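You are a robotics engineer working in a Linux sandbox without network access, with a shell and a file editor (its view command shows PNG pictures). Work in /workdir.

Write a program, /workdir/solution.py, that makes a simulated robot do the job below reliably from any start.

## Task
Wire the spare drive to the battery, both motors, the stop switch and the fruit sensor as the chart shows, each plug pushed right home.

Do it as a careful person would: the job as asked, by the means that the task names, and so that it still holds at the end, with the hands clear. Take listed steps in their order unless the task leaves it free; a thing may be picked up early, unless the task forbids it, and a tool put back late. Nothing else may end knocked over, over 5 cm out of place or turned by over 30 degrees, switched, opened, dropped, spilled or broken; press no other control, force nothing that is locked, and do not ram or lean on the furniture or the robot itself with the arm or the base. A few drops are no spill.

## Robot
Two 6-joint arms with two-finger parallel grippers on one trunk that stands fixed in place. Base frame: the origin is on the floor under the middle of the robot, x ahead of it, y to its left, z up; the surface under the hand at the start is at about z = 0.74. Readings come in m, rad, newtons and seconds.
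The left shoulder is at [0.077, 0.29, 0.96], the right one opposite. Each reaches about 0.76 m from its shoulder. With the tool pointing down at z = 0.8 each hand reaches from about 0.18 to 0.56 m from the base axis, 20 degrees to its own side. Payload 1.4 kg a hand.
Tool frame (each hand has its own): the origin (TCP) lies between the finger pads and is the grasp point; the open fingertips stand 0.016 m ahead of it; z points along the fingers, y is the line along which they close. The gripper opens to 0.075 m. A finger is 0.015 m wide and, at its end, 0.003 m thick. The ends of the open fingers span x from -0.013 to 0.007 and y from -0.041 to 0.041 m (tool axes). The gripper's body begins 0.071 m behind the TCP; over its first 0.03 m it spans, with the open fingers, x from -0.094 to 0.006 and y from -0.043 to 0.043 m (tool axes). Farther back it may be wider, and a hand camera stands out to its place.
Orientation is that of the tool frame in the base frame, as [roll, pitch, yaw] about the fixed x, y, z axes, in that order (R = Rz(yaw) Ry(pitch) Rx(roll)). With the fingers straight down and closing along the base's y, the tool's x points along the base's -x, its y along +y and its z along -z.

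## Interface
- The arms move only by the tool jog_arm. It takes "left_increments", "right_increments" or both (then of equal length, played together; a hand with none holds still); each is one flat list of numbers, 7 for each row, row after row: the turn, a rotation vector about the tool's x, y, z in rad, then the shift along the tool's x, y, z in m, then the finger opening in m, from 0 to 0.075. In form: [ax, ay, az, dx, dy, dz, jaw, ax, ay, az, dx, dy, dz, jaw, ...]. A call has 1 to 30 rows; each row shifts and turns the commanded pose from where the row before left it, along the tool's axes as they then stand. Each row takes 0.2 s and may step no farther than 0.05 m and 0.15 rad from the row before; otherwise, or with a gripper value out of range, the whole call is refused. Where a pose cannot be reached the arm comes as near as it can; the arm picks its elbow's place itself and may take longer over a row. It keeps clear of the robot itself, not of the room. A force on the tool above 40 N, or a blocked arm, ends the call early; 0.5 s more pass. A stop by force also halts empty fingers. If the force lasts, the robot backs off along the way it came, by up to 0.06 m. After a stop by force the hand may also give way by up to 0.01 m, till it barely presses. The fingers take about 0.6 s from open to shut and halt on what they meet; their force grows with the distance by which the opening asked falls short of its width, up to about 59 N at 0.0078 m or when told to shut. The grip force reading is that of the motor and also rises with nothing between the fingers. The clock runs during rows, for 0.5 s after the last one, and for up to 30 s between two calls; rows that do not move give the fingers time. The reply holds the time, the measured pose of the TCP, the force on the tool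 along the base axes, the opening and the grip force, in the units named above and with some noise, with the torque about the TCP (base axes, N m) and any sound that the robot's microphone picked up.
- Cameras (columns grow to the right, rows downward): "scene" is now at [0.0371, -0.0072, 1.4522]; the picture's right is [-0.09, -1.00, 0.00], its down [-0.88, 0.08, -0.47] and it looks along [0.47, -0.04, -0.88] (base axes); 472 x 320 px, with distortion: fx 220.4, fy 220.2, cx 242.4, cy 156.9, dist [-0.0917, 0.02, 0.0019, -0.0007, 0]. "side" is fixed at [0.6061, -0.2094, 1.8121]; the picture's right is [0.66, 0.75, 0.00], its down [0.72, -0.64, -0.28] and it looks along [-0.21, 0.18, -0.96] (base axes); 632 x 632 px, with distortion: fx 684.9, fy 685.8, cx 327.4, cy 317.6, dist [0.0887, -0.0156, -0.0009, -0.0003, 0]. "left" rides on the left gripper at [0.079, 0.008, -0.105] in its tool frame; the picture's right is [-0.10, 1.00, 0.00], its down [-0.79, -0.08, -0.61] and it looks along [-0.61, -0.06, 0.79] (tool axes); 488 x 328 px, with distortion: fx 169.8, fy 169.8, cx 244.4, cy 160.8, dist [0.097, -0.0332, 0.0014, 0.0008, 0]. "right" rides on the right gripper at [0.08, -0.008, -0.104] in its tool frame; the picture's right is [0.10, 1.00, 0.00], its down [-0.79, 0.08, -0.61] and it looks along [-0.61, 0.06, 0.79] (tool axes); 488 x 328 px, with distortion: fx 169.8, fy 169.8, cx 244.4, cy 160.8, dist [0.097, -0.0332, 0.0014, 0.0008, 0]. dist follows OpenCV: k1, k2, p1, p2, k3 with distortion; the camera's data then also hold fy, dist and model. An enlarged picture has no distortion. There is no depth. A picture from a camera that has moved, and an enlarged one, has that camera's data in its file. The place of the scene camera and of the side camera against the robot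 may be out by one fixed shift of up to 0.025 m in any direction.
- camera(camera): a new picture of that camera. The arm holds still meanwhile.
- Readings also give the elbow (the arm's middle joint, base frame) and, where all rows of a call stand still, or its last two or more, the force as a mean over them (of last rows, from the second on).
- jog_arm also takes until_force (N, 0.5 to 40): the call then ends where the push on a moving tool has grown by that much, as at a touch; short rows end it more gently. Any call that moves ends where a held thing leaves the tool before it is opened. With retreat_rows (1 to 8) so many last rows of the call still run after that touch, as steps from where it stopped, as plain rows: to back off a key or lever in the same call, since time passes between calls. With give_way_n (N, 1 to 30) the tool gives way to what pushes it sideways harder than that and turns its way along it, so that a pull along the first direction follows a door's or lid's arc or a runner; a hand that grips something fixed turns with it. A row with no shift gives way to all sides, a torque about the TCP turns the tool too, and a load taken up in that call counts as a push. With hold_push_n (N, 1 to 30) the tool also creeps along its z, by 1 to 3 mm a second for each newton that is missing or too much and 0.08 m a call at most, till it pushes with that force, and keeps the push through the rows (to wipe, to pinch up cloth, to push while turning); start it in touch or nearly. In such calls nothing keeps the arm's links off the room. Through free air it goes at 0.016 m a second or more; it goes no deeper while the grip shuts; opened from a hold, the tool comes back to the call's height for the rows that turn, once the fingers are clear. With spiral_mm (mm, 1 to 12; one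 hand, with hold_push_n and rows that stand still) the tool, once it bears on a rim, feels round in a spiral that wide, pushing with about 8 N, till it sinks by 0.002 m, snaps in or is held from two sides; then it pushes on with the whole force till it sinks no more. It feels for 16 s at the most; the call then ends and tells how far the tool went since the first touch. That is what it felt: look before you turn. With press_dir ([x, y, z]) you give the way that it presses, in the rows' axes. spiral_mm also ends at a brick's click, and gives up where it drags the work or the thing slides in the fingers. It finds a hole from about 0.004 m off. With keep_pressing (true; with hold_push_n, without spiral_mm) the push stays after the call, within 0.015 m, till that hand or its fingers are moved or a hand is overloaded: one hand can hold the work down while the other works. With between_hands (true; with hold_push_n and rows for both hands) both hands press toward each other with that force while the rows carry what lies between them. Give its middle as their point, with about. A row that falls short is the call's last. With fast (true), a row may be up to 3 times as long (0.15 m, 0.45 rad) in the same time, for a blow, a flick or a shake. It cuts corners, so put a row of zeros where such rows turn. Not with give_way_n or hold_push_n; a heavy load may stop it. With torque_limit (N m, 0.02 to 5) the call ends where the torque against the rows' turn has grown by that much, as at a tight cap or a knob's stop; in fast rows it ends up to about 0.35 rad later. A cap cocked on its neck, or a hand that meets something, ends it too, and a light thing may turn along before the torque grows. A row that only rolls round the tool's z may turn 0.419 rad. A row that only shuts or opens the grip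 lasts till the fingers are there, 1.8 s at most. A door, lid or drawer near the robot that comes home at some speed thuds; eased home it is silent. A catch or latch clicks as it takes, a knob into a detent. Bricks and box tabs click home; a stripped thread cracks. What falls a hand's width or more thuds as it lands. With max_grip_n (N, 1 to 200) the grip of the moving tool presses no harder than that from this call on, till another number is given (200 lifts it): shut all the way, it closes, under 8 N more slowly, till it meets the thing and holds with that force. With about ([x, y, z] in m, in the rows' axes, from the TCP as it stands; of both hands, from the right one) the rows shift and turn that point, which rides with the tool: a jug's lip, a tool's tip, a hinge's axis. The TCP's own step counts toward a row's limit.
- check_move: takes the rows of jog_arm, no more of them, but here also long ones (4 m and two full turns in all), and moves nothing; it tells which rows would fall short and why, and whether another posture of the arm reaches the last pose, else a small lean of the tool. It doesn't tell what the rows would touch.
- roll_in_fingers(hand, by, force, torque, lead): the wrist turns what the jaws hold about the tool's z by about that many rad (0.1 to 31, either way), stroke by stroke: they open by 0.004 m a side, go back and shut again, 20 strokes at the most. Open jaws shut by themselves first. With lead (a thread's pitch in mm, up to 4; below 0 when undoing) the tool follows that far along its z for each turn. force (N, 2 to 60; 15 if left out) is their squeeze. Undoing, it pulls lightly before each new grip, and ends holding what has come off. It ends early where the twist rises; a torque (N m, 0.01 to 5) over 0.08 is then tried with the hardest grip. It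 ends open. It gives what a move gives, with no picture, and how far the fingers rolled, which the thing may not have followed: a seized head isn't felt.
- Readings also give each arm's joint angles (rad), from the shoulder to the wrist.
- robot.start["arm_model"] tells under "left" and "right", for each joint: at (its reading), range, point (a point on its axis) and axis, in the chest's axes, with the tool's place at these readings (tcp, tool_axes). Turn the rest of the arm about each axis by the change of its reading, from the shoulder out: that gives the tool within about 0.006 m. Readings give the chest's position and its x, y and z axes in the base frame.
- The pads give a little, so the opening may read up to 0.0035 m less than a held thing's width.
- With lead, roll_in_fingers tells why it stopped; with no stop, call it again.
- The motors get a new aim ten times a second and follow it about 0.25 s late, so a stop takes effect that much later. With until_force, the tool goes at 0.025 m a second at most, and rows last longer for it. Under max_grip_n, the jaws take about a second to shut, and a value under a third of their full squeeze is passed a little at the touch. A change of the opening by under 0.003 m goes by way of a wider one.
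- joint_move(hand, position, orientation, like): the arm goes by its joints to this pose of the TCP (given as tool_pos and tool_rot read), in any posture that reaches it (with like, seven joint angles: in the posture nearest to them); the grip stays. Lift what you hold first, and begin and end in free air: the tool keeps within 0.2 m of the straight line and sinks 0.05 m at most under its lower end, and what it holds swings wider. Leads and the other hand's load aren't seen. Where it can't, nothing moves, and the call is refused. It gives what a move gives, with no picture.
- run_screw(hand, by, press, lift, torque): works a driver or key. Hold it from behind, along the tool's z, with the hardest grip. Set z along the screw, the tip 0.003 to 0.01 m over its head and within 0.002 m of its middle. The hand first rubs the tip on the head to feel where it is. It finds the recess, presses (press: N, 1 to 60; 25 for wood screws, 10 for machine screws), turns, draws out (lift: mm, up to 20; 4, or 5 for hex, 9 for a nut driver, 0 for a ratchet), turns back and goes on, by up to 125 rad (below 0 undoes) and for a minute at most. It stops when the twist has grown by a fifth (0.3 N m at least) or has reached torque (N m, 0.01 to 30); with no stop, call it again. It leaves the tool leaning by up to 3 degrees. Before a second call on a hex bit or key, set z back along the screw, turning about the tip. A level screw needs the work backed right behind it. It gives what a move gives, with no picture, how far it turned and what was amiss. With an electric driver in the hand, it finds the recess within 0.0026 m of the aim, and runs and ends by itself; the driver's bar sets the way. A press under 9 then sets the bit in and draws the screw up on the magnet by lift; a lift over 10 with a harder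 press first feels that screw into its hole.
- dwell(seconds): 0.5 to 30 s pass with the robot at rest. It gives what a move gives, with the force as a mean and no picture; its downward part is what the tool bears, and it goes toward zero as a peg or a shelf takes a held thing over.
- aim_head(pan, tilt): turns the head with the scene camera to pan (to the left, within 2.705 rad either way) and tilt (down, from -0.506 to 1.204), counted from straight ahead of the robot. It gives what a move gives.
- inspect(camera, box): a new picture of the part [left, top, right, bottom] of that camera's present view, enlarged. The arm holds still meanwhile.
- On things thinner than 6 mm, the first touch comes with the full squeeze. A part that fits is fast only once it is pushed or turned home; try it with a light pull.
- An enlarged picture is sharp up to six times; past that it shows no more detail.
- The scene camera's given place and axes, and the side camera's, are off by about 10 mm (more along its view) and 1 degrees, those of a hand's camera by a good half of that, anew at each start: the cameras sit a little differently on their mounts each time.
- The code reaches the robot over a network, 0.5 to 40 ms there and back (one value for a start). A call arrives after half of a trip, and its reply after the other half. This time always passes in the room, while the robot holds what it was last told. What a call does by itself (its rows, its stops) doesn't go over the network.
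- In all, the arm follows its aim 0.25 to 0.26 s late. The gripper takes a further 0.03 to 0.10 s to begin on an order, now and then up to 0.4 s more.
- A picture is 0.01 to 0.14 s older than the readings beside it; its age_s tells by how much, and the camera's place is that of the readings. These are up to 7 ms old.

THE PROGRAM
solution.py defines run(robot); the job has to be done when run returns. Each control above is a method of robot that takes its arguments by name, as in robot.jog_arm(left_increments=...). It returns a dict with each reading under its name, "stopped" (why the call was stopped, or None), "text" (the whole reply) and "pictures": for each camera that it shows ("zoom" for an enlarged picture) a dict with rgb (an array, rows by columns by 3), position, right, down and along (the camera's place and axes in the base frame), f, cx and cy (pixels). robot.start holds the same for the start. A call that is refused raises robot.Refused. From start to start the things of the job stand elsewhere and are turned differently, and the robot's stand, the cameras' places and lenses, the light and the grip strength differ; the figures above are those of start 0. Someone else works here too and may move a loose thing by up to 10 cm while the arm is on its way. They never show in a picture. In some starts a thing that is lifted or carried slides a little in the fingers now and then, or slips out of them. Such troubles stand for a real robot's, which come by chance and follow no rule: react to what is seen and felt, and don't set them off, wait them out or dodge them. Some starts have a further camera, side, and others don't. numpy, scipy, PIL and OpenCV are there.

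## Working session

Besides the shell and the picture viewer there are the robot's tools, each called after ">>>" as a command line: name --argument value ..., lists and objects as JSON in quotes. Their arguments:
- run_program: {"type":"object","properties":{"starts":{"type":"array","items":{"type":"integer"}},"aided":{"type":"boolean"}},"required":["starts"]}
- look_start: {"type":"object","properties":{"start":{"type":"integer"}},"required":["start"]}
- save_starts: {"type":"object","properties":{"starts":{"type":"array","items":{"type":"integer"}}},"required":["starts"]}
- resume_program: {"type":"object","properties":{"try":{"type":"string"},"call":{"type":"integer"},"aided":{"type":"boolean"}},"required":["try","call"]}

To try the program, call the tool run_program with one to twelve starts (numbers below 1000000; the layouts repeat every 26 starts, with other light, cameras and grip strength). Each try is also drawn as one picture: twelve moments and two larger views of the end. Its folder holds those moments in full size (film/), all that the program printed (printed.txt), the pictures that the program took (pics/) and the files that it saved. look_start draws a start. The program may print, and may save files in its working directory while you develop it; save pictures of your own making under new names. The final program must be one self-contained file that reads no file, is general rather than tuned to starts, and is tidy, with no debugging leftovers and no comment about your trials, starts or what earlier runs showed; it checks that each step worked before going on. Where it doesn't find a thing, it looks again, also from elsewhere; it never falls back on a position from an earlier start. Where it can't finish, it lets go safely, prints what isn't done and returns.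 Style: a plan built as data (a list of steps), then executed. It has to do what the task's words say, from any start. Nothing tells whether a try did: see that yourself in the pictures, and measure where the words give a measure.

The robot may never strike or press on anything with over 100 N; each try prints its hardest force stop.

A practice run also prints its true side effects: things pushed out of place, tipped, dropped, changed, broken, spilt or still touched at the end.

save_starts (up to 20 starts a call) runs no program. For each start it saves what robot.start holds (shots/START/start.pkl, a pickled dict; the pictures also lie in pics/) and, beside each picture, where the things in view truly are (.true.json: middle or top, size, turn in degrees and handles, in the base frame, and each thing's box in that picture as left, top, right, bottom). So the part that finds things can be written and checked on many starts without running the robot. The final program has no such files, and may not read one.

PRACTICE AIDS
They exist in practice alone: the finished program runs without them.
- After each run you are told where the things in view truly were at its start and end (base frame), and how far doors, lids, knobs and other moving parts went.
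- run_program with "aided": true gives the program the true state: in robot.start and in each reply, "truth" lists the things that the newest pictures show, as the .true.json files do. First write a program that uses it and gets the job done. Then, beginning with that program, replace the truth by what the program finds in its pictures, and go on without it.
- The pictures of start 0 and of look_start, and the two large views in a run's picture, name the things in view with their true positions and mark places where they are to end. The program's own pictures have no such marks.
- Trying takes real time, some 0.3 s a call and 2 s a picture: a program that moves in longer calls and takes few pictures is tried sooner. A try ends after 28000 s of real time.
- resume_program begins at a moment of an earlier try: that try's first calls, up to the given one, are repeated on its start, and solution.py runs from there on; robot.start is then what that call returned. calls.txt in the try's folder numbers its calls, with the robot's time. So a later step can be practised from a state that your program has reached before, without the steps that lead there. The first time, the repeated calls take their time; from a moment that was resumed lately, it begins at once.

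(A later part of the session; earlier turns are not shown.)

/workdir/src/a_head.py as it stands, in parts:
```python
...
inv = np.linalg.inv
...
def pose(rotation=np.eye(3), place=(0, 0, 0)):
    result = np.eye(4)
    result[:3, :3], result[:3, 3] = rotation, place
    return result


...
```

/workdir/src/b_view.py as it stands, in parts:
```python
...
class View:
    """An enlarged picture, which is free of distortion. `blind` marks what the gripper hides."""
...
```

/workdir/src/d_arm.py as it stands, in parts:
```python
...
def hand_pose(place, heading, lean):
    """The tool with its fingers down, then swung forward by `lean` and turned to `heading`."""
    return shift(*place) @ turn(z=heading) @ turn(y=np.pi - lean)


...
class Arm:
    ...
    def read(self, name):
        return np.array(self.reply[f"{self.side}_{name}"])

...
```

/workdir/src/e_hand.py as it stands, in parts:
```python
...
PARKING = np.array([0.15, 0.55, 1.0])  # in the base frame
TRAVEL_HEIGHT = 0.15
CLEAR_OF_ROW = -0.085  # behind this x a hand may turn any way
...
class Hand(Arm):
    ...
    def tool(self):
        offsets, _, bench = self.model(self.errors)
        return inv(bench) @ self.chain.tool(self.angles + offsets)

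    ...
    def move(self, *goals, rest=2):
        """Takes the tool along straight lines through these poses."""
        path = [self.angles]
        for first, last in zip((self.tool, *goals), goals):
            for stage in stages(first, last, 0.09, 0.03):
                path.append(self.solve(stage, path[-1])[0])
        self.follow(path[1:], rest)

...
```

```bash
cd /workdir && cat src/d_arm.py src/e_hand.py
```

```text
# ---------------------------------------------------------------- moving an arm

JOINTS = [0, 1, 3, 4, 5, 6]
FRICTION = np.array([7, 15, 15, 16, 11, 11]) * 1e-3  # by how much each joint trails its command
STIFFNESS = np.array([80, 80, 80, 10, 10, 10])  # N m for each rad that it trails
ROW_TURN, ROW_SHIFT = 0.12, 0.04
JAW_OPEN = 0.075


def hand_pose(place, heading, lean):
    """The tool with its fingers down, then swung forward by `lean` and turned to `heading`."""
    return shift(*place) @ turn(z=heading) @ turn(y=np.pi - lean)


def stages(first, last, radians, metres, least=1):
    """Evenly spaced poses that lead from one pose to another in steps no longer than given."""
    six = gap(first, last)
    count = max(least, int(max(norm(six[:3]) / radians, norm(six[3:]) / metres)) + 1)
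    return [first @ nudge(six * (step + 1) / count) for step in range(count)]


class Chain:
    """The kinematics of one arm, in the base frame."""

    def __init__(self, start, side):
        model = start["arm_model"][side]
        chest = pose(np.transpose(start["chest axes"]), start["chest position"])
        self.rest = np.array(model["at"])[JOINTS]
        self.low, self.high = np.array(model["range"])[JOINTS].T
        self.pivots = apply(chest, model["point"])[JOINTS]
        self.axes = unit_length(np.array(model["axis"])[JOINTS] @ chest[:3, :3].T)
        self.skews = np.array([np.cross(np.eye(3), axis) for axis in self.axes])
        axes = Rotation.from_matrix(np.transpose(model["tool_axes"])).as_matrix()
        self.rest_tool = chest @ pose(axes, model["tcp"])

    def links(self, angles):
        """The tool's pose, and a point on each joint's axis with its direction."""
        change = (angles - self.rest)[:, None, None]
        turns = np.eye(3) + np.sin(change) * self.skews
        turns += (1 - np.cos(change)) * self.skews @ self.skews
        frame, pivots, axes = np.eye(4), [], []
        for rotation, pivot, axis in zip(turns, self.pivots, self.axes):
            pivots.append(frame[:3, :3] @ pivot + frame[:3, 3])
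            axes.append(frame[:3, :3] @ axis)
            frame = frame @ pose(rotation, pivot - rotation @ pivot)
        return frame @ self.rest_tool, np.array(pivots), np.array(axes)

    def tool(self, angles):
        return self.links(angles)[0]

    def solve(self, goal, angles, free=np.ones(6), turn_weight=0.3):
        """The angles that come nearest to `goal` by the `free` joints, and by how far they miss."""
        for _ in range(40):
            tool, pivots, axes = self.links(angles)
            twist = Rotation.from_matrix(goal[:3, :3] @ tool[:3, :3].T).as_rotvec()
            error = np.r_[goal[:3, 3] - tool[:3, 3], turn_weight * twist]
            rates = np.vstack([np.cross(axes, tool[:3, 3] - pivots).T, turn_weight * axes.T]) * free
            step = np.linalg.solve(rates.T @ rates + 1e-4 * np.eye(6), rates.T @ error)
            step = np.clip(angles + step / max(1, 2 * abs(step).max()), self.low, self.high) - angles
            angles = angles + step
            if abs(step).max() < 1e-4:
                break
        return angles, norm(error)


class Arm:
    """Moves one arm by its readings. `lead` is how far each joint's command is ahead of it."""

    def __init__(self, robot, side):
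        self.robot, self.side = robot, side
        self.chain = Chain(robot.start, side)
        self.lead = np.zeros(6)
        self.jaw = JAW_OPEN
        self.take_in(robot.start)

    def read(self, name):
        return np.array(self.reply[f"{self.side}_{name}"])

    def take_in(self, reply):
        self.reply = reply
        rotation = Rotation.from_euler("xyz", self.read("tool_rot")).as_matrix()
        self.told_tool = pose(rotation, self.read("tool_pos"))
        self.angles = self.chain.solve(self.told_tool, self.read("joint angles")[JOINTS])[0]

    def play(self, commands, rest, pace=1, **options):
        """Leads the command through lists of joint angles, then rests for some rows."""
        aims = [self.chain.tool(self.angles + self.lead)]
        for command in commands:
            aims += stages(aims[-1], self.chain.tool(command), ROW_TURN, ROW_SHIFT, pace)
        rows = [gap(*pair) for pair in zip(aims, aims[1:])] + [np.zeros(6)] * rest
        command = commands[-1] if commands else self.angles + self.lead
        for first in range(0, len(rows), 30):
            flat = [float(value) for row in rows[first:first + 30] for value in (*row, self.jaw)]
            self.take_in(self.robot.jog_arm(**{f"{self.side}_increments": flat}, **options))
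            if self.reply["stopped"]:
                self.lead = np.zeros(6)
                raise Setback(self.reply["stopped"])
        self.lead = command - self.angles

    def follow(self, path, rest=2):
        """Goes through free air by these joint angles, each command ahead by the friction."""
        commands, lead = [], self.lead
        for before, angles in zip([self.angles] + path, path):
            lead = np.where(abs(angles - before) > 0.001, np.sign(angles - before) * FRICTION, lead)
            commands.append(np.clip(angles + lead, self.chain.low, self.chain.high))
        self.play(commands, rest)
        self.lead = np.clip(self.lead, -FRICTION, FRICTION)

    def grip(self, opening):
        self.jaw = opening
        self.play([], rest=3)

    def twists(self, point, force, moment=np.zeros(3)):
        """How far the commands lead the joints while the arm exerts this force at this point."""
        tool, pivots, axes = self.chain.links(self.angles)
        return (np.cross(axes, apply(tool, point) - pivots) @ force + axes @ moment) / STIFFNESS

    def press(self, angles, point, force, **options):
        """Draws toward these angles and adds a force, given like its point in the tool's frame.

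        The joints are soft, so each is wound up by just its share of the load: that pushes
        without bending the wrist.
        """
        ahead = 0.7 * FRICTION * np.clip((angles - self.angles) / 0.003, -1, 1)
        load = self.twists(point, self.told_tool[:3, :3] @ force)
        self.play([angles + ahead + load], **{"rest": 2, "pace": 3, **options})

    def relax(self):
        """Takes the load off the joints, going by the force that their motors feel."""
        for _ in range(3):
            if norm(self.read("ft_force")) < 3.5:
                break
            self.lead = -self.twists(np.zeros(3), self.read("ft_force"), self.read("moment"))
            self.play([self.angles], rest=3, pace=2)
        self.lead = np.zeros(6)

# ---------------------------------------------------------------- a hand that sees where it is

FINGERTIP = np.array([0.007, 0.0015, 0.016])  # its corner next to the camera; y is from the pad
FINGER_OUTLINE = np.array([(0.007, 0, 0.016), (-0.005, 0, 0.016), (0.007, 0.003, 0.016),
                           (0.008, 0.008, -0.01), (0.008, 0, -0.07), (-0.07, 0, -0.06),
                           (0.008, 0.032, -0.065), (-0.07, 0.032, -0.065)])
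GRIPPER_BODY = corners(np.array([-0.041, 0, -0.09]), [0.049, 0.07, 0.03])

# What is unknown of a hand: its joints' zeros, the camera's mount, the bench's yaw and place.
MODEL_DOUBT = np.r_[[0.04] * 6, spread(0.006, [0.005, 0.005, 0.008]), 0.015, 0.02, 0.02, 0.004]

# Where a hand looks at the row from: x, y out from the robot's middle, z, heading, lean.
LOOKOUTS = [(-0.07, 0.25, 0.125, 0, 40), (-0.07, 0.05, 0.125, 0, 40), (-0.12, 0.0, 0.1, -80, 40),
            (-0.1, 0.1, 0.12, -20, 15), (-0.15, 0.2, 0.1, -45, 40), (-0.08, 0.2, 0.14, 0, 10),
            (-0.12, 0.3, 0.1, 30, 40), (-0.13, 0.25, 0.11, 0, 40)]
PARKING = np.array([0.15, 0.55, 1.0])  # in the base frame
TRAVEL_HEIGHT = 0.15
CLEAR_OF_ROW = -0.085  # behind this x a hand may turn any way


def on_fingers(points, width):
    """Points of one finger, with y counted from its pad, on both fingers in the tool's frame."""
    return [(points + [0, width / 2, 0]) * [1, side, 1] for side in (1, -1)]


def find_fingertips(views, mount):
    """The rays to the open fingertips, from pictures of them against various backgrounds."""
    brightest = np.max([view.rgb.mean(axis=2) for view in views], axis=0)
    steps, rays = np.arange(-0.018, 0.018, 0.0001), []
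    for tip in apply(inv(mount), on_fingers(FINGERTIP, JAW_OPEN)):
        across = mount[1, :3]
        inward = unit_length(np.cross(tip, across))
        points = tip + steps[:, None, None] * inward + steps[None, :, None] * across
        patch = sample(brightest, views[0].pixels(points))
        level = (np.percentile(patch, 2) + np.percentile(patch[:len(steps) // 2], 50)) / 2
        count, labels = cv2.connectedComponents((patch < level).astype(np.uint8))
        finger = labels == np.argmax(np.bincount(labels[-1], minlength=count + 1)[1:]) + 1
        top = np.argmax(finger.sum(axis=1) > 10)
        widths = finger[top:top + 60].sum(axis=1)
        if top < 10 or len(widths) < 60 or not 40 < widths[-1] < 130:
            return None
        found = points[top, np.nonzero(finger[top:top + 10])[1]].mean(axis=0)
        rays.append(found[:2] / found[2])
    return np.array(rays)


class Hand(Arm):
    """An arm in the bench frame. Its model is refined whenever its camera sights the row."""

    def __init__(self, robot, side):
        super().__init__(robot, side)
        self.sign = 1 if side == "left" else -1
        self.camera = Camera(robot, side)
        self.colours = None
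        self.told_mount = inv(self.told_tool) @ View(robot.start["pictures"][side]).told_pose
        self.rough_bench = np.eye(4)
        self.errors = np.zeros(len(MODEL_DOUBT))
        self.fixes = []
        self.fingertips = None

    def model(self, errors):
        """The joints' offsets, the camera in the tool's frame and the bench in the base frame."""
        bench = self.rough_bench @ turn(z=errors[12]) @ shift(*errors[13:])
        return errors[:6], self.told_mount @ nudge(errors[6:12]), bench

    @property
    def mount(self):
        return self.model(self.errors)[1]

    @property
    def tool(self):
        offsets, _, bench = self.model(self.errors)
        return inv(bench) @ self.chain.tool(self.angles + offsets)

    def solve(self, goal, angles, **options):
        offsets, _, bench = self.model(self.errors)
        angles, miss = self.chain.solve(bench @ goal, angles + offsets, **options)
        return angles - offsets, miss

    def refine_model(self):
        def residuals(errors):
            offsets, mount, bench = self.model(errors)
            parts = [errors / MODEL_DOUBT]
            parts += [gap(bench @ camera, self.chain.tool(angles + offsets) @ mount)
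                      / spread(0.004, 0.001) for angles, camera in self.fixes]
            if self.fingertips is not None:
                tips = apply(inv(mount), on_fingers(FINGERTIP, JAW_OPEN))
                parts.append((tips[:, :2] / tips[:, 2:] - self.fingertips).ravel() / 0.001)
            return np.concatenate(parts)

        self.errors = least_squares(residuals, self.errors, x_scale=MODEL_DOUBT, loss="soft_l1",
                                    f_scale=2, max_nfev=15).x

    def look(self, points=None):
        """A picture enlarged on these points of the bench, with the gripper masked."""
        view = self.camera.look(None if points is None else
                                apply(inv(self.tool @ self.mount), points))
        for part in on_fingers(FINGER_OUTLINE, self.read("grip_width")) + [GRIPPER_BODY]:
            view.mask_out(apply(inv(self.mount), part), 0.02)
        return view

    def sight_row(self, sockets, doubt, reaches, search=False):
        """The camera's pose as the row of units shows it, and which of `sockets` fit that pose."""
        guess = self.tool @ self.mount
        ahead = (0, self.tool[1, 3], 0.035)
        views = [self.look(), self.look(corners(ahead, [0, 0.08, 0.04]))]
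        camera = match_colours(views[0], guess, doubt) if search else guess
        return locate_camera(views, camera, guess, doubt, sockets, reaches)

    def sight_plug(self, colour, guess, doubt):
        """The pose of the plug that lies within `doubt` of `guess`, or None."""
        camera = self.tool @ self.mount
        region = apply(inv(camera) @ guess, corners(0, [0.028, 0.012, 0.012] + 2 * doubt[3:]))
        found = find_plug(self.camera.look(region), self.colours, colour, inv(camera) @ guess, doubt)
        return None if found is None else camera @ found

    def calibrate(self):
        """Looks at the row from several poses and fits the model to what it sees."""
        tips = apply(inv(self.told_mount), corners(FINGERTIP * [1, 0, 1], [0.02, 0.06, 0.005]))
        tip_views = []
        for count, (x, y, z, heading, lean) in enumerate(LOOKOUTS * 2, start=1):
            place = (x, self.sign * y - self.rough_bench[1, 3], z)
            self.move(hand_pose(place, *np.radians([self.sign * heading, lean])), rest=3)
            doubt = spread(0.04, [0.015, 0.02, 0.01]) / (1 + min(len(self.fixes), 2))
            for search in (False, True)[len(self.fixes) < 2:]:
                camera, sockets = self.sight_row(SOCKETS, doubt, WIDE_SEARCH, search)
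                if len(sockets) >= 3:
                    self.fixes.append((self.angles, camera))
                    self.refine_model()
                    break
            tip_views.append(self.camera.look(tips))
            if count >= len(LOOKOUTS) and len(self.fixes) >= 5:
                self.fingertips = find_fingertips(tip_views, self.told_mount)
                if self.fingertips is not None:
                    self.refine_model()
                    self.colours = Colours(self.look(), self.tool @ self.mount)
                    return
        raise Setback(f"the {self.side} hand's camera cannot make out the units")

    def comes_near(self, place):
        """A quick test of whether a place may be in reach at all."""
        return norm(apply(self.rough_bench, place)[:2] - self.chain.pivots[0, :2]) < 0.68

    def reaches(self, goal):
        """Whether the tool can take this pose with some travel left in every joint."""
        angles, miss = self.solve(goal, self.chain.rest)
        spare = np.minimum(angles - self.chain.low, self.chain.high - angles)
        return miss < 0.0005 and spare.min() > 0.06

    def move(self, *goals, rest=2):
        """Takes the tool along straight lines through these poses."""
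        path = [self.angles]
        for first, last in zip((self.tool, *goals), goals):
            for stage in stages(first, last, 0.09, 0.03):
                path.append(self.solve(stage, path[-1])[0])
        self.follow(path[1:], rest)

    def settle(self, goal, within=0.0008):
        """Homes in on a pose. The last steps use only the wrist, as the rest moves in jerks."""
        for free in [np.ones(6)] * 3 + [np.array([0, 0, 0, 1, 1, 0])] * 2:
            error = gap(self.tool, goal)
            if norm(error[3:]) < within and norm(error[:3]) < 0.025:
                break
            weight = 0.3 if free.all() else 0.02
            self.follow([self.solve(goal, self.angles, free=free, turn_weight=weight)[0]])

    def park(self):
        """Rises clear of the table and goes to the side, out of the head camera's view."""
        x, y, z = self.tool[:3, 3]
        above = pose(self.tool[:3, :3], (min(x, CLEAR_OF_ROW), y, max(z, TRAVEL_HEIGHT)))
        aside = hand_pose(PARKING * [1, self.sign, 1], self.sign * 0.35, 0)
        self.move(*[above] * (z < TRAVEL_HEIGHT), inv(self.rough_bench) @ aside)
```

```bash
cd /workdir && cat src/f_survey.py src/g_plan.py
```

```text
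# ---------------------------------------------------------------- the table from above

HEAD_AIMS = [(0.0, 1.05), (0.15, 1.1), (-0.15, 1.0)]
MAP_X, MAP_Y = np.arange(TABLE_FRONT, 0.08, 0.001), np.arange(-1, 1, 0.001 / 0.6) * TABLE_HALF_WIDTH
LEAD_COLOURS = [colour for colour, _, _ in CHART]
COLOUR_AT = {name: colour for colour, *names in CHART for name in names}
ALONG_PLUG = np.arange(-0.05, 0.0151, 0.002)

# A loose plug; `covered` lists the places along it where another lead lies over it.
Plug = namedtuple("Plug", "colour pose covered")
# The loose plugs, the gap before each plug in a socket, and for each lead a map of where it lies.
Survey = namedtuple("Survey", "loose gaps leads")


def seated(socket, short=0.0):
    """The pose of a plug in this socket that is `short` of home."""
    return shift(*SOCKETS[socket].place) @ shift(-PLUG_HALF[0] - short)


def sight_gap(view, camera, colours, socket):
    """How far the plug in this socket is from home, or None if there is none in it."""
    guess = inv(camera) @ seated(socket, 0.002)
    doubt = np.array([0.25, 0.01, 0.01, 0.003, 0.0002, 0.0001])
    found = find_plug(view, colours, COLOUR_AT[socket], guess, doubt)
    if found is None:
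        return None
    x, y, z = (inv(seated(socket)) @ camera @ found)[:3, 3]
    return -x if np.hypot(y, z) < 0.003 else None


class Overview:
    """The head's camera, placed in the bench frame by the row of units."""

    def __init__(self, robot):
        self.camera = Camera(robot, "scene")
        for pan, tilt in HEAD_AIMS:
            robot.aim_head(pan=pan, tilt=tilt)
            whole = self.camera.look()
            guess = shift(-0.53, 0, -TABLE_Z) @ whole.told_pose
            self.place = match_colours(whole, guess, np.array([5, 5, 20, 40, 70, 10]) * 1e-3)
            views = [self.look(corners((0, y, 0.04), [0, 0.16, 0.04])) for y in (0.26, 0, -0.28)]
            self.place, sockets = locate_camera(views, self.place, guess, spread(0.03, 1), SOCKETS,
                                                WIDE_SEARCH)
            if len(sockets) >= 7:
                self.bench = shift(*(whole.told_pose @ inv(self.place))[:2, 3], TABLE_Z)
                self.colours = Colours(whole, self.place)
                return
        raise Setback("the row of units is not in sight")

    def look(self, points):
        return self.camera.look(apply(inv(self.place), points))

    def survey(self, filled):
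        """Looks at the sockets that should be `filled`, and at everything on the table."""
        gaps = {}
        for socket in filled:
            view = self.look(apply(seated(socket), corners(0, 0.03)))
            short = sight_gap(view, self.place, self.colours, socket)
            if short is not None:
                gaps[socket] = short
        standing = [corners((low + high) / 2, (high - low) / 2) for low, high in zip(BOX_LOW, BOX_HIGH)]
        standing += [apply(seated(*entry), corners(0, PLUG_HALF)) for entry in gaps.items()]
        found, strips = [], []
        for strip in np.array_split(MAP_Y, 4):
            view = self.look(corners((MAP_X.mean(), strip.mean(), 0.01), [0.175, 0.18, 0.01]))
            for points in standing:
                view.mask_out(apply(inv(self.place), points), 0.001)
            maps = dict(zip(PALETTE, self.colours.maps(view.rgb, *PALETTE)))
            strips.append(self.flatten(view, maps, strip, 0.003))
            found += self.find_plugs(view, maps, strip)
        loose = []
        for _, plug in sorted(found, key=lambda entry: -entry[0]):
            same = [other.pose[:3, 3] for other in loose if other.colour == plug.colour]
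            count = len(same) + sum(COLOUR_AT[socket] == plug.colour for socket in gaps)
            if count < 2 and all(norm(place - plug.pose[:3, 3]) > 0.013 for place in same):
                loose.append(plug)
        leads = {colour: np.hstack([strip[colour] for strip in strips]) for colour in LEAD_COLOURS}
        return Survey(loose, gaps, leads)

    def flatten(self, view, maps, strip, height):
        """The colour maps as seen straight from above, right for things at this height."""
        spots = np.stack(np.broadcast_arrays(MAP_X[:, None], strip[None], height), axis=-1)
        pixels = view.pixels(apply(inv(self.place), spots))
        shown = view.shows(pixels)
        return {name: sample(image, pixels) * shown for name, image in maps.items()}

    def find_plugs(self, view, maps, strip):
        """The plugs on this strip of the table, each with how surely it is one."""
        wider = np.arange(strip[0] - 0.02, strip[-1] + 0.02, 0.001)
        flat = self.flatten(view, maps, wider, PLUG_HALF[2])
        headings = [turn(z=angle) for angle in np.linspace(0, 2 * np.pi, 36, endpoint=False)]
        doubt = np.array([0.2, 0.1, 0.15, 0.003, 0.002, 0.0015])

        def at(image, plugs, points):
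            return sample(image, view.pixels(np.array([apply(plug, points) for plug in plugs])))

        found = []
        for colour in LEAD_COLOURS:
            cover = cv2.GaussianBlur(flat[colour], (0, 0), 6)
            peaks = (cover > 0.45) & (cover == cv2.dilate(cover, np.ones((15, 15))))
            for row, column in sorted(zip(*np.nonzero(peaks)), key=lambda peak: -cover[peak])[:5]:
                spot = inv(self.place) @ shift(MAP_X[row], wider[column], PLUG_HALF[2])
                trials = [spot @ heading for heading in headings]
                fits = at(maps["black"], trials, np.outer(np.arange(-26, -15, 2), [1e-3, 0, 0]))
                fits = fits.mean(axis=1) + at(maps[colour], trials, corners(0, [0.01, 0.003, 0])).mean(axis=1)
                plug, score = search_plug(view, (maps[colour], maps["black"]),
                                          trials[np.argmax(fits)], doubt)
                if score > 0.45:
                    others = sum(maps[name] for name in LEAD_COLOURS if name != colour)
                    top = np.interp(ALONG_PLUG, [-0.025, -0.017, -0.015], [0.003, 0.006, 0.009])
                    ridge = np.column_stack([ALONG_PLUG, 0 * top, top])
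                    covered = ALONG_PLUG[at(others, [plug], ridge)[0] > 0.7]
                    found.append((score, Plug(colour, self.place @ plug, covered)))
        return found

# ---------------------------------------------------------------- choosing grasps and places

PUSH_LEAN = np.radians(40)  # a plug gripped with this lean can be pushed into any socket
GRIP_AHEAD, GRIP_BELOW = 0.009, 0.0135  # where a gripped plug's middle is from the tool's
HOVER = 0.07

# A finger in sections from its tip up: z, x of its front edge, thickness.
FINGER_SECTIONS = np.array([(16, -6, 3), (1, -19, 5), (-20, -35, 11), (-34, -51, 17),
                            (-44, -70, 22), (-52, -94, 29), (-71, -94, 30)]) * 1e-3
FINGER_SKIN = np.array([
    (x, y, z) for z in np.arange(0.016, -0.072, -0.006)
    for front, thickness in [[np.interp(-z, -FINGER_SECTIONS[:, 0], FINGER_SECTIONS[:, k])
                              for k in (1, 2)]]
    for x in np.linspace(front, 0.007, 2 + int(-front / 0.012)) for y in (0, thickness)])
BODY_SKIN = np.array(
    list(product(np.linspace(-0.094, 0.006, 7), (-0.045, 0, 0.045), (-0.071, -0.086, -0.101)))
    + list(product((0.02, 0.04, 0.062, 0.08, 0.098), (-0.022, 0, 0.022), (-0.088, -0.105, -0.122))))

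# A way to grip: the tool in the frame of the plug, the opening, and whether it serves to insert.
Grasp = namedtuple("Grasp", "cost tool opening span inserts")
Move = namedtuple("Move", "hand plug grasp socket spot")


def list_grasps():
    """From the plain grasp to those that are skewed, tipped sideways or off the plug's middle."""
    grasps = []
    for skew, roll, lean, along in product((0, -15, 15, -30, 30, -45, 45), (0, -12, 12, -24, 24),
                                           (40, 25, 10), (0, 0.012, -0.02, -0.034)):
        cost = abs(skew) / 20 + abs(roll) / 10 + (40 - lean) / 15 + 100 * abs(along)
        skew, roll, lean = np.radians([skew, roll, lean])
        opening = max(0.028, 0.022 / np.cos(skew) + 0.018 * abs(np.tan(skew)))
        opening = min(opening, 0.025) if roll and not skew else opening
        tool = turn(z=skew) @ turn(x=roll) @ hand_pose((-GRIP_AHEAD * np.sin(lean) / np.sin(PUSH_LEAN), 0, 0), 0, lean)
        tips = apply(tool, np.concatenate(on_fingers(FINGER_SKIN, opening)))
        lowest = 0.0045 if roll == 0 and along > -0.03 else 0.001
        tool = shift(along, 0, lowest - PLUG_HALF[2] - tips[:, 2].min()) @ tool
        span = (along - 0.009 - 0.008 * np.tan(lean), along + 0.008)
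        grasps.append(Grasp(cost, tool, opening, span, along == 0 and lean == PUSH_LEAN))
    return sorted(grasps, key=lambda grasp: grasp.cost)


GRASPS = list_grasps()


def level(plug):
    """The plug's pose less its roll, which the closing fingers take out."""
    x, y, z = plug[:3, 0]
    return shift(*plug[:3, 3]) @ turn(z=np.arctan2(y, x)) @ turn(y=-np.arcsin(z))


def grasp_pose(plug, grasp):
    """The tool's pose for this grasp, with the fingertips kept off the table."""
    tool = level(plug) @ grasp.tool
    tips = apply(tool, np.concatenate(on_fingers(FINGER_SKIN[:4], grasp.opening)))
    return shift(z=max(0, 0.001 - tips[:, 2].min())) @ tool


def raised(tool, height):
    """The tool drawn up between its fingers, so that they pass nothing beside them."""
    across = tool[:3, 1]
    return shift(*height * unit_length([0, 0, 1] - across[2] * across)) @ tool


def clearance(tool, opening, plugs):
    """How near the gripper comes to the units and to the plugs at these poses."""
    points = apply(tool, np.concatenate(on_fingers(FINGER_SKIN, opening) + [BODY_SKIN]))
    outside = [np.maximum(BOX_LOW[:, None] - points, points - BOX_HIGH[:, None])]
    outside += [abs(apply(inv(plug), points)[None] + [0.003, 0, 0]) - PLUG_HALF - [0.007, 0, 0]
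                for plug in plugs]
    return norm(np.maximum(np.concatenate(outside), 0), axis=-1).min()


def obstacles(survey, but=None):
    return ([plug.pose for plug in survey.loose if plug is not but]
            + [seated(*entry) for entry in survey.gaps.items()])


def choose_grasp(hand, plug, plugs, to_insert=False):
    """The plainest grasp of this plug that the hand reaches without touching anything else."""
    plugs = [other for other in plugs if norm(other[:3, 3] - plug.pose[:3, 3]) < 0.22]
    if not hand.comes_near(plug.pose[:3, 3]):
        return None
    for grasp in GRASPS:
        covered = (grasp.span[0] < plug.covered) & (plug.covered < grasp.span[1])
        if covered.any() or (to_insert and not grasp.inserts):
            continue
        tool = grasp_pose(plug.pose, grasp)
        if (all(clearance(raised(tool, height), grasp.opening, plugs) > 0.0025
                for height in (0, 0.015, 0.03, 0.05, HOVER))
                and hand.reaches(tool) and hand.reaches(raised(tool, 0.03))):
            return grasp
    return None


def serves(hand, socket):
    return all(hand.reaches(seated(socket, short) @ GRASPS[0].tool) for short in (-0.015, 0.04))


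def choose_spot(hand, plug, grasp, takers, survey):
    """A bare place to which the hand can bring this plug, and from which a taker can insert it."""
    others = sum(image for colour, image in survey.leads.items() if colour != plug.colour)
    room = cv2.distanceTransform((others < 0.5).astype(np.uint8), cv2.DIST_L2, 3) * 0.001
    ends = [other.pose[:3, 3] for other in survey.loose
            if other.colour == plug.colour and other is not plug]
    anchors = [seated(name, 0.025)[:3, 3] for name in survey.gaps if COLOUR_AT[name] == plug.colour]
    x, y, heading = np.reshape(np.meshgrid(np.arange(-0.2, -0.075, 0.01), np.arange(-0.45, 0.45, 0.02),
                                           np.radians(np.arange(-90, 91, 15))), (3, -1))
    places = np.column_stack([x, y, 0 * x + PLUG_HALF[2]])
    ways = np.column_stack([np.cos(heading), np.sin(heading), 0 * x])
    free = np.min([room[np.searchsorted(MAP_X, x + along * ways[:, 0]),
                        np.searchsorted(MAP_Y, y + along * ways[:, 1])]
                   for along in (-0.025, -0.01, 0.005, 0.018)], axis=0)
    costs = 4 * norm(places - plug.pose[:3, 3], axis=1) + 60 * np.maximum(0.022 - free, 0)
    costs += 20 * np.maximum(TABLE_FRONT + 0.11 - (x - 0.03 * ways[:, 0]), 0)
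    for end in ends + anchors:
        costs -= 0.4 * (unit_length(places - end) * ways).sum(axis=1)
    for anchor in anchors:
        costs[norm(places - 0.06 * ways - anchor, axis=1) > CABLE_LENGTH - 0.08] = np.inf
    costs[norm(places - plug.pose[:3, 3], axis=1) < 0.04] = np.inf
    plugs = obstacles(survey, but=plug)
    for index in np.argsort(costs)[:np.isfinite(costs).sum()]:
        spot = shift(*places[index]) @ turn(z=heading[index])
        plain, given = spot @ GRASPS[0].tool, spot @ squared(grasp)
        if (any(taker.comes_near(places[index]) for taker in takers) and hand.comes_near(places[index])
                and clearance(plain, 0.04, plugs) > 0.008 and clearance(given, 0.03, plugs) > 0.005
                and hand.reaches(given) and any(all(taker.reaches(spot @ turn(z=skew) @ GRASPS[0].tool)
                        for skew in (-0.15, 0.15)) for taker in takers)):
            return spot
    return None


def squared(grasp):
    """The tool in the plug's frame once the closing fingers have turned the plug square."""
    square = Rotation.align_vectors([[0, 1, 0]], [grasp.tool[:3, 1]])[0].as_matrix()
    along = shift(np.mean(grasp.span))
    tool = along @ pose(square) @ inv(along) @ grasp.tool
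    return shift(y=-tool[1, 3]) @ tool


def choose_relay(hands, plugs, takers, survey):
    """The cheapest way to bring one of these plugs to where a taker can pick it up."""
    moves = []
    for hand, plug in product(hands, plugs):
        grasp = choose_grasp(hand, plug, obstacles(survey, but=plug))
        for able in [takers, hands] if grasp else []:
            spot = choose_spot(hand, plug, grasp, able, survey)
            if spot is not None:
                cost = grasp.cost + 8 * norm(spot[:3, 3] - plug.pose[:3, 3]) + 10 * (able is hands)
                moves.append((cost, Move(hand, plug, grasp, None, spot)))
                break
    return min(moves, key=lambda entry: entry[0], default=(0, None))[1]


def choose_move(hands, colour, sockets, survey):
    """The next thing to do for this lead: insert a plug, or first bring one to a better place."""
    plugs = [plug for plug in survey.loose if plug.colour == colour]
    pairs = [(hand, socket) for hand, socket in product(hands, sockets) if serves(hand, socket)]
    moves = []
    for hand, plug in product({hand for hand, _ in pairs}, plugs):
        grasp = choose_grasp(hand, plug, obstacles(survey, but=plug), to_insert=True)
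        for socket in [socket for able, socket in pairs if able is hand and grasp]:
            place = SOCKETS[socket].place
            drag = sum(max(0, norm(other.pose[:3, 3] - place) - CABLE_LENGTH + 0.05)
                       for other in plugs if other is not plug)
            cost = grasp.cost + 10 * drag + 2 * norm(plug.pose[:3, 3] - place)
            moves.append((cost, Move(hand, plug, grasp, socket, None)))
    if not moves:
        return choose_relay(hands, plugs, [hand for hand, _ in pairs], survey)
    move = min(moves, key=lambda entry: entry[0])[1]
    for plug in survey.loose:
        plugs = obstacles(survey, but=plug) + [seated(move.socket), seated(move.socket, 0.03)]
        near = plug is not move.plug and norm(plug.pose[:3, 3] - SOCKETS[move.socket].place) < 0.08
        if near and not any(choose_grasp(hand, plug, plugs, to_insert=True) for hand in hands):
            clearing = choose_relay(hands, [plug], hands, survey)
            if clearing:
                return clearing
    return move._replace(spot=choose_spot(move.hand, move.plug, move.grasp, hands, survey))
```

```bash
cd /workdir && cat src/h_work.py devrun.py dev.py mk.sh ld.py
```

```text
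# ---------------------------------------------------------------- handling plugs

CARRY_HEIGHT = 0.075
PIN = shift(PIN_TIP)
PIN_LENGTH = PIN_TIP - PLUG_HALF[0]
HOME_WITHIN = 0.0015
SEATING_FORCES = (14, 18, 23)


class Worker:
    """What one hand does with one plug. `held` is the plug's pose in the tool's frame."""

    def __init__(self, hand, colour, free_sockets):
        self.hand, self.colour, self.free_sockets = hand, colour, free_sockets
        self.held = None

    def take(self, plug, grasp):
        """Comes down on the plug, looking at it anew on the way, and grips it."""
        hand = self.hand
        hand.jaw = grasp.opening
        hover = raised(grasp_pose(plug, grasp), HOVER)
        hand.move(shift(z=max(0, TRAVEL_HEIGHT - hover[2, 3])) @ hover, hover)
        doubt = np.array([0.2, 0.1, 0.12, 0.007, 0.007, 0.003])
        for height in (0.03, 0.016, 0):
            plug = hand.sight_plug(self.colour, plug, doubt)
            if plug is None:
                raise Setback(f"the {self.colour} plug is not where it was seen")
            doubt = np.array([0.1, 0.05, 0.05, 0.003, 0.002, 0.002])
            goal = raised(grasp_pose(plug, grasp), height)
            hand.move(goal)
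            hand.settle(goal, 0.004 if height > 0.02 else 0.0012)
        hand.grip(0)
        self.held = inv(squared(grasp))
        least = 0.013 if grasp.inserts else 0.001
        if not least < hand.read("grip_width") < 0.0175:
            raise Setback(f"the fingers did not shut on the {self.colour} plug alone")

    def check_hold(self, doubt=spread(0.05, 0.003)):
        """Sees how the plug sits in the fingers now."""
        hand = self.hand
        for scale in (1, 3) if hand.read("grip_width") > 0.012 else ():
            plug = hand.sight_plug(self.colour, hand.tool @ self.held, scale * doubt)
            if plug is not None:
                self.held = inv(hand.tool) @ plug
                return
        raise Setback(f"the {self.colour} plug is not properly in the fingers")

    def carry(self, goal):
        """Lifts the plug with slack in its cable and brings it over the table to this pose."""
        hand = self.hand
        loosened = raised(hand.tool, 0.02)
        x, y, _ = apply(loosened @ self.held, [-0.025, 0, 0])
        lifted = shift(min(x, CLEAR_OF_ROW), y, CARRY_HEIGHT)
        lifted = lifted @ pose(level(loosened @ self.held)[:3, :3])
        hand.move(loosened, lifted @ inv(self.held), goal @ inv(self.held))

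    def lay_down(self, spot):
        hand = self.hand
        self.carry(shift(z=CARRY_HEIGHT - spot[2, 3]) @ spot)
        goal = shift(z=0.002) @ spot @ inv(self.held)
        hand.move(goal)
        hand.settle(goal, 0.003)
        self.let_go()

    def let_go(self):
        hand = self.hand
        hand.relax()
        hand.grip(0.028)
        self.held = None
        hand.move(raised(hand.tool, 0.03))

    def sight_pin(self, socket):
        """The pose of the pin's tip in the frame of the socket's mouth, by sight."""
        hand = self.hand
        self.check_hold()
        camera, _ = hand.sight_row(self.free_sockets, spread(0.02, 0.005), NEAR_SEARCH)
        return shift(*-SOCKETS[socket].place) @ camera @ inv(hand.mount) @ self.held @ PIN

    def aim(self, pin, depth):
        """The tool's pose that brings the pin from where it is seen to this depth in the socket."""
        tip = self.held @ PIN
        return self.hand.tool @ tip @ inv(pin) @ shift(depth) @ inv(tip)

    def push(self, pin, depth, force, **options):
        hand, tip = self.hand, self.held @ PIN
        angles = hand.solve(self.aim(pin, depth), hand.angles)[0]
        hand.press(angles, tip[:3, 3], force * tip[:3, 0], **options)

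    def enter(self, socket):
        """Brings the pin into the socket's mouth, looking and correcting step by step."""
        hand = self.hand
        for _ in range(4):
            pin = self.sight_pin(socket)
            for _ in range(4):
                goal = self.aim(pin, -0.005)
                hand.move(goal)
                hand.settle(goal, 0.0012)
                pin = self.sight_pin(socket)
                if norm(pin[1:3, 3]) < 0.0012:
                    break
            for force in (0, 3, 6, 8, 8):
                self.push(pin, max(pin[0, 3], 0) + 0.003, force)
                pin = self.sight_pin(socket)
                aside = norm(pin[1:3, 3])
                if force and pin[0, 3] > 0.003 and aside < 0.001:
                    return pin
                if aside > 0.004:
                    break
            hand.play([hand.angles], rest=1, pace=2)
            hand.move(hand.tool @ self.held @ shift(-0.012) @ inv(self.held))
        raise Setback(f"the {self.colour} plug does not enter the {socket}")

    def seat(self, socket, pin):
        """Pushes the plug home, harder each time until it goes no deeper."""
        way = [float(part) for part in self.held[:3, 0]]
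        for force in SEATING_FORCES:
            self.push(pin, PIN_LENGTH, 11, hold_push_n=force, press_dir=way, keep_pressing=True, rest=8)
            pin = self.sight_pin(socket)
            self.hand.relax()
            if pin[0, 3] > PIN_LENGTH - 0.001:
                break

    def insert(self, socket):
        hand = self.hand
        self.carry(shift(CLEAR_OF_ROW, SOCKETS[socket].place[1], CARRY_HEIGHT))
        self.check_hold(np.array([0.05, 0.12, 0.05, 0.004, 0.002, 0.003]))
        home = seated(socket) @ inv(self.held)
        if clearance(home, 0.016, []) < 0.001 or not hand.reaches(home):
            raise Setback(f"the {self.colour} plug sits askew in the fingers")
        hand.move(seated(socket, 0.035) @ inv(self.held))
        self.seat(socket, self.enter(socket))
        self.let_go()
        return self.check_seat(socket)

    def check_seat(self, socket):
        """How far the plug in this socket is from home, seen from above it; None if it fell."""
        hand = self.hand
        hand.move(shift(-0.03, 0, 0.07) @ seated(socket) @ GRASPS[0].tool, rest=3)
        others = self.free_sockets - {socket}
        camera, _ = hand.sight_row(others, spread(0.02, 0.005), NEAR_SEARCH)
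        view = hand.camera.look(apply(inv(camera) @ seated(socket), corners(0, [0.03, 0.02, 0.015])))
        return sight_gap(view, camera, hand.colours, socket)


# ---------------------------------------------------------------- the job

class Job:
    def __init__(self, robot):
        self.robot = robot
        self.hands = [Hand(robot, "left"), Hand(robot, "right")]
        self.overview = None
        self.filled = set()

    def find_bench(self):
        for hand in self.hands:
            hand.move(hand_pose(PARKING * [1, hand.sign, 1], hand.sign * 0.35, 0))
        self.overview = Overview(self.robot)
        for hand in self.hands:
            hand.rough_bench = self.overview.bench

    def calibrate(self, index):
        self.hands[index].calibrate()
        self.hands[index].park()

    def wire(self, colour, *sockets):
        for _ in range(12):
            survey = self.overview.survey(self.filled)
            self.filled = set(survey.gaps)
            free = [socket for socket in sockets if socket not in self.filled]
            if not free:
                return
            move = choose_move(self.hands, colour, free, survey)
            if move is None:
                break
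            self.perform(move)
        print("not done", colour)

    def perform(self, move):
        worker = Worker(move.hand, move.plug.colour, set(SOCKETS) - self.filled)
        try:
            worker.take(move.plug.pose, move.grasp)
            if move.socket is None:
                worker.lay_down(move.spot)
            elif worker.insert(move.socket) is not None:
                self.filled.add(move.socket)
        except Setback as setback:
            print(setback)
            if worker.held is not None and move.hand.tool[2, 3] > 0.035 and move.spot is not None:
                move.hand.relax()
                worker.lay_down(move.spot)
            else:
                worker.let_go()
        move.hand.park()


PLAN = [("find_bench",), ("calibrate", 0), ("calibrate", 1)] + [("wire", *line) for line in CHART]


def run(robot):
    job = Job(robot)
    for name, *arguments in PLAN:
        getattr(job, name)(*arguments)

# ======== dev logging
import pickle,time,traceback,builtins
np.set_printoptions(precision=4, suppress=True, linewidth=170)
LOG=[];TXT=[];T0=time.process_time();CUR={}
def say(*a): TXT.append(' '.join(str(x) for x in a))
def print(*a): say('PRINT',*a);CUR.setdefault('p',[]).append(' '.join(str(x) for x in a)[:70])
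def six(P): g=gap(np.eye(4),P);return np.r_[np.degrees(g[:3]),g[3:]*1e3].round(1)
def pk(v): return dict(jpg=cv2.imencode('.jpg',v.rgb.astype(np.uint8)[...,::-1],[1,97,cv2.IMWRITE_JPEG_SAMPLING_FACTOR,cv2.IMWRITE_JPEG_SAMPLING_FACTOR_444])[1],f=v.f,centre=v.centre,blind=cv2.imencode('.png',v.blind)[1])
def wrap(owner,name,after=None,before=None):
    f=owner[name] if isinstance(owner,dict) else getattr(owner,name)
    def g(*a,**k):
        if before: before(*a,**k)
        r=f(*a,**k)
        if after: after(r,*a,**k)
        return r
    if isinstance(owner,dict): owner[name]=g
    else: setattr(owner,name,g)
GL=globals()
def _sp(r,*a): CUR['score']=r[1]
def _fp(r,*a): CUR['share']=r[1];CUR['fit']=r[0]
wrap(GL,'search_plug',_sp);wrap(GL,'fit_plug',_fp)
def _find(r,view,colours,colour,guess,doubt):
    LOG.append(dict(k='plug',n=len(TXT),colour=colour,guess=guess,doubt=doubt,found=r,fit=CUR.get('fit'),score=CUR['score'],share=CUR.get('share'),tint=colours.tint,**pk(view)))
    if r is None or CUR['score']<.75 or CUR['share']<.7: say('    weak find',len(LOG)-1,colour,'%.2f %.2f'%(CUR['score'],CUR.get('share',0)),r is not None)
wrap(GL,'find_plug',_find)
def _loc(r,views,camera,prior,doubt,names,reaches):
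    CUR['ns']=len(r[1])
    if CUR.get('rows'): LOG.append(dict(k='row',n=len(TXT),views=[pk(v) for v in views],guess=prior,doubt=doubt,names=set(names),found=r[0],sockets=r[1]))
wrap(GL,'locate_camera',_loc)
def _cal(r,h):
    say('cal',h.side,len(h.fixes),np.degrees(h.errors[:9]).round(1),(h.errors[9:12]*1e3).round(1),h.errors[12:]);CUR['rows']=h.side=='right'
wrap(Hand,'calibrate',_cal)
def _take(h,reply):
    CUR['t']=reply.get('time_s',0)
    for l in reply.get('text','').split('\n'):
        if any(w in l for w in('sound','heard','click','thud','stopped')): say('   TEXT',l)
wrap(Arm,'take_in',before=_take)
def _sur(r,ov,filled):
    say('survey t=%.0f cpu=%.0f'%(CUR['t'],time.process_time()-T0),{k:round(v*1e3,1) for k,v in r.gaps.items()},'LOST' if len(r.gaps)<len(filled) else '',len(r.loose),'MISSING' if len(r.loose)+len(r.gaps)<10 else '')
    LOG.append(dict(k='survey',n=len(TXT),loose=[tuple(p) for p in r.loose],gaps=r.gaps,place=ov.place,tint=ov.colours.tint,views=CUR.pop('tiles'),leads={k:cv2.imencode('.png',(v*255).astype(np.uint8))[1] for k,v in r.leads.items()}))
wrap(Overview,'survey',_sur)
wrap(Overview,'find_plugs',before=lambda ov,view,maps,strip:CUR.setdefault('tiles',[]).append(pk(view)))
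def _perf(job,m):
    LOG.append(dict(k='hands',bench=job.hands[0].rough_bench,errors=[h.errors for h in job.hands]))
    say('MOVE call',CUR.get('calls'),m.hand.side,m.plug.colour,six(m.plug.pose),'cov',(m.plug.covered*1e3).round().astype(int),'grasp %.1f'%m.grasp.cost,'->',m.socket,None if m.spot is None else six(m.spot)[2:5]);CUR['moves']=CUR.get('moves',0)+1
wrap(Job,'perform',before=_perf)
wrap(Hand,'sight_plug',lambda r,h,c,g,d:CUR.get('taking') and r is not None and say('   plug',six(r),'tool z %.1f'%(h.tool[2,3]*1e3)))
wrap(Worker,'take',lambda r,w,*a:(CUR.update(taking=0),say('   gripped',w.hand.read('grip_width'),w.hand.read('grip_force'),six(w.hand.tool)[3:])),lambda *a:CUR.update(taking=1))
wrap(Worker,'sight_pin',lambda r,w,s:say('   pin',six(r),'F',w.hand.read('ft_force'),'held',six(w.held@GRASPS[0].tool),CUR['ns']))
wrap(Worker,'push',before=lambda w,pin,d,f,**k:say('   push',f,k.get('hold_push_n','')))
wrap(Worker,'let_go',before=lambda w:CUR.update(taking=0))
wrap(Arm,'relax',lambda r,h:say('   relaxed',h.read('ft_force')))
wrap(Worker,'check_seat',lambda r,w,s:(say('   SEAT',s,r if r is None else round(r*1e3,1)),CUR.setdefault('seats',[]).append(r if r is None else round(float(r)*1e3,1))))
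_run=run
class Counted:
    def __init__(s,r): s.r=r
    def __getattr__(s,n):
        f=getattr(s.r,n)
        if not callable(f) or n=='Refused': return f
        def g(**k): CUR['calls']=CUR.get('calls',0)+1;return f(**k)
        return g
def run(robot):
    try: _run(Counted(robot))
    except Exception: say(traceback.format_exc());builtins.print(traceback.format_exc()[-600:])
    LOG.append(dict(k='start',start={k:v for k,v in robot.start.items() if k!='pictures'}))
    pickle.dump(LOG,open('log.pkl','wb'));open('log.txt','w').write('\n'.join('%d %s'%x for x in enumerate(TXT)))
    builtins.print('moves',CUR.get('moves'),'cpu %.0f'%(time.process_time()-T0),CUR.get('seats'),CUR.get('p'))
import glob,pickle,time
exec(''.join(open(f).read() for f in sorted(glob.glob('/workdir/src/[a-h]_*.py'))))
from ld import *
np.set_printoptions(precision=4, suppress=True, linewidth=170)
def mkview(p):
    p=dict(p)
    if 'dist' in p:
        K=np.array([[p['f'],0,p['cx']],[0,p['fy'],p['cy']],[0,0,1]]);K2=K.copy();K2[1,1]=K[0,0]
        v0=cv2.undistort(np.full(p['rgb'].shape[:2],255,np.uint8),K,np.array(p['dist']),None,K2)
        p['rgb']=cv2.undistort(p['rgb'],K,np.array(p['dist']),None,K2)
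        v=View(p);v.blind[cv2.erode(v0,np.ones((9,9)))<255]=1;return v
    return View(p)
def toolpose(st,side): return pose(Rotation.from_euler('xyz',st[side+'_tool_rot']).as_matrix(),st[side+'_tool_pos'])
def maskfingers(v,jaw,mount):
    parts=[[(x,s*(jaw/2+y),z) for x,y,z in [(.007,0,.016),(-.005,0,.016),(.007,.003,.016),(.008,.008,-.01),(.008,0,-.07),(-.07,0,-.06),(.008,.032,-.065),(-.07,.032,-.065)]] for s in(1,-1)]
    parts.append([(x,y,z) for x in(-.09,.008) for y in(-.07,.07) for z in(-.06,-.12)])
    for p in parts: v.mask_out(apply(inv(mount),p),0.02)
def drawrow(v,T):
    im=v.rgb.astype(np.uint8).copy();im[v.blind>0]//=2
    for p in v.pixels(apply(inv(T),sight_outlines(v,T,.002).points)): cv2.circle(im,tuple(int(round(a)) for a in p),0,(255,0,255),-1)
    for s in SOCKETS.values():
        p=v.pixels(apply(inv(T),s.place));cv2.circle(im,tuple(int(round(a)) for a in p),1,(0,255,0),-1)
    return im
def rdeg(A,B): return np.degrees(Rotation.from_matrix(A[:3,:3]@B[:3,:3].T).as_rotvec()).round(1)
def ev(e):
    v=View.__new__(View);v.rgb=e['rgb'].astype(np.float32);v.f=e['f'];v.centre=e['centre'];v.blind=e['blind']*0;v.told_pose=e['told'];return v
def drawplug(v,P,im=None,col=(255,0,255),k=2):
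    if im is None: im=cv2.resize(v.rgb.astype(np.uint8),None,fx=k,fy=k,interpolation=cv2.INTER_CUBIC)
    for part in plug_outlines(inv(P)[:3,3]):
        for p in v.pixels(apply(P,part[0])): cv2.circle(im,tuple(int(round((a+.5)*k-.5)) for a in p),1,col,-1)
    return im
def crop(im,v,P,k=2,r=150):
    c=(v.pixels(P[:3,3])*k).astype(int);im=np.pad(im,((r,r),(r,r),(0,0)));c=np.clip(c,0,np.array(im.shape[1::-1])-2*r)
    return im[c[1]:c[1]+2*r,c[0]:c[0]+2*r]
def six(P): g=gap(np.eye(4),P);return np.r_[np.degrees(g[:3]),g[3:]*1e3].round(1)
#!/bin/bash
cat src/[a-h]_*.py devrun.py $1 > solution.py
import pickle,glob,cv2,numpy as np
from mont import mont
def load(n,s): return pickle.load(open(f'runs/{n:03d}_start{s}/log.pkl','rb'))
def starts(n): return sorted(int(d.split('start')[1]) for d in glob.glob(f'runs/{n:03d}_start*'))
def save(ims,cols,out='v/a.png',sc=1):
    ims=[np.ascontiguousarray(i[...,::-1]) if i.ndim==3 else cv2.cvtColor(i,cv2.COLOR_GRAY2BGR) for i in ims]
    if sc!=1: ims=[cv2.resize(i,None,fx=sc,fy=sc,interpolation=cv2.INTER_AREA if sc<1 else cv2.INTER_CUBIC) for i in ims]
    cv2.imwrite(out,mont(ims,cols))
```

```bash
cd /workdir && python - <<'E'
import re
p='src/e_hand.py';s=open(p).read()
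s=s.replace("""        above = pose(self.tool[:3, :3], (min(x, CLEAR_OF_ROW), y, max(z, TRAVEL_HEIGHT)))
        aside = hand_pose(PARKING * [1, self.sign, 1], self.sign * 0.35, 0)
        self.move(*[above] * (z < TRAVEL_HEIGHT), inv(self.rough_bench) @ aside)
""","""        above = pose(self.tool[:3, :3], (min(x, CLEAR_OF_ROW), y, max(z, TRAVEL_HEIGHT)))
        aside = hand_pose(PARKING * [1, self.sign, 1], self.sign * 0.35, 0)
        self.move(above, inv(self.rough_bench) @ aside)
""")
open(p,'w').write(s)
p='dev.py';s=open(p).read()
s=s.replace("""v=View.__new__(View);v.rgb=e['rgb'].astype(np.float32);v.f=e['f'];v.centre=e['centre'];v.blind=e['blind']*0;v.told_pose=e['told'];return v""",
"""v=View.__new__(View);v.rgb=cv2.imdecode(e['jpg'],1)[...,::-1].astype(np.float32);v.f=e['f'];v.centre=e['centre'];v.blind=cv2.imdecode(e['blind'],0);return v""")
open(p,'w').write(s)
E
./mk.sh
```

```text
(no output)
```

>>> run_program --starts '[0]'

```text
start 0: the program ran to its end; ended at 1917 s after 2475 calls; force stops 1, the hardest at 40 N; side effects: none; picture: runs/018_start0/film.png
truly, at the start (base frame, m): red lead middle [0.282, 0.125, 0.743]; red plug middle [0.293, 0.357, 0.748], turned 135.0 degrees; red plug middle [0.271, -0.108, 0.748], turned 51.0 degrees; blue lead middle [0.432, -0.202, 0.743]; blue plug middle [0.451, 0.03, 0.748], turned 39.0 degrees; blue plug middle [0.414, -0.434, 0.748], turned 119.0 degrees; yellow lead middle [0.285, -0.085, 0.743]; yellow plug middle [0.304, 0.147, 0.748], turned 105.0 degrees; yellow plug middle [0.266, -0.317, 0.748], turned 143.0 degrees; white lead middle [0.363, -0.215, 0.743]; white plug middle [0.366, 0.018, 0.748], turned 82.0 degrees; white plug middle [0.36, -0.448, 0.748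], turned 51.0 degrees; green lead middle [0.422, 0.232, 0.743]; green plug middle [0.439, 0.465, 0.748], turned 60.0 degrees; green plug middle [0.404, 0.0, 0.748], turned 64.0 degrees
truly, at the end (base frame, m): red lead middle [0.359, 0.213, 0.758]; red plug middle [0.469, 0.32, 0.78], turned -107.0 degrees; red plug middle [0.469, 0.101, 0.78], turned 77.0 degrees; blue lead middle [0.394, 0.179, 0.77]; blue plug middle [0.469, 0.051, 0.78], turned -85.0 degrees; blue plug middle [0.469, 0.199, 0.78], turned -93.0 degrees; yellow lead middle [0.312, -0.041, 0.751]; yellow plug middle [0.347, 0.038, 0.748], turned 22.0 degrees; yellow plug middle [0.469, 0.0, 0.78], turned 132.0 degrees; white lead middle [0.363, -0.168, 0.758]; white plug middle [0.469, -0.051, 0.78], turned 84.0 degrees; white plug middle [0.469, -0.295, 0.78], turned -49.0 degrees; green lead middle [0.344, -0.017, 0.756]; green plug middle [0.466, -0.101, 0.781], turned 123.0 degrees; green plug middle [0.457, 0.029, 0.748], turned 42.0 degrees
moves 22 cpu 117 [-1.1, -1.3, 0.1, -0.1, -1.4, -1.6, 0.3, -6.6] ['the blue plug does not enter the X port', 'the blue plug does not enter the X port', 'the blue plug does not enter the X port', 'the fingers did not shut on the blue plug alone', 'the fingers did not shut on the blue plug alone', 'the fingers did not shut on the blue plug alone', 'the fingers did not shut on the blue plug alone', 'stopped in row 3 (left hand): the force on the tool passed its limit a', 'not done yellow', 'the green plug does not enter the SENSOR port', 'the green plug does not enter the SENSOR port', 'the green plug does not enter the SENSOR port', 'the green plug does not enter the SENSOR port', 'the green plug does not enter the SENSOR port', 'not done green']
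```

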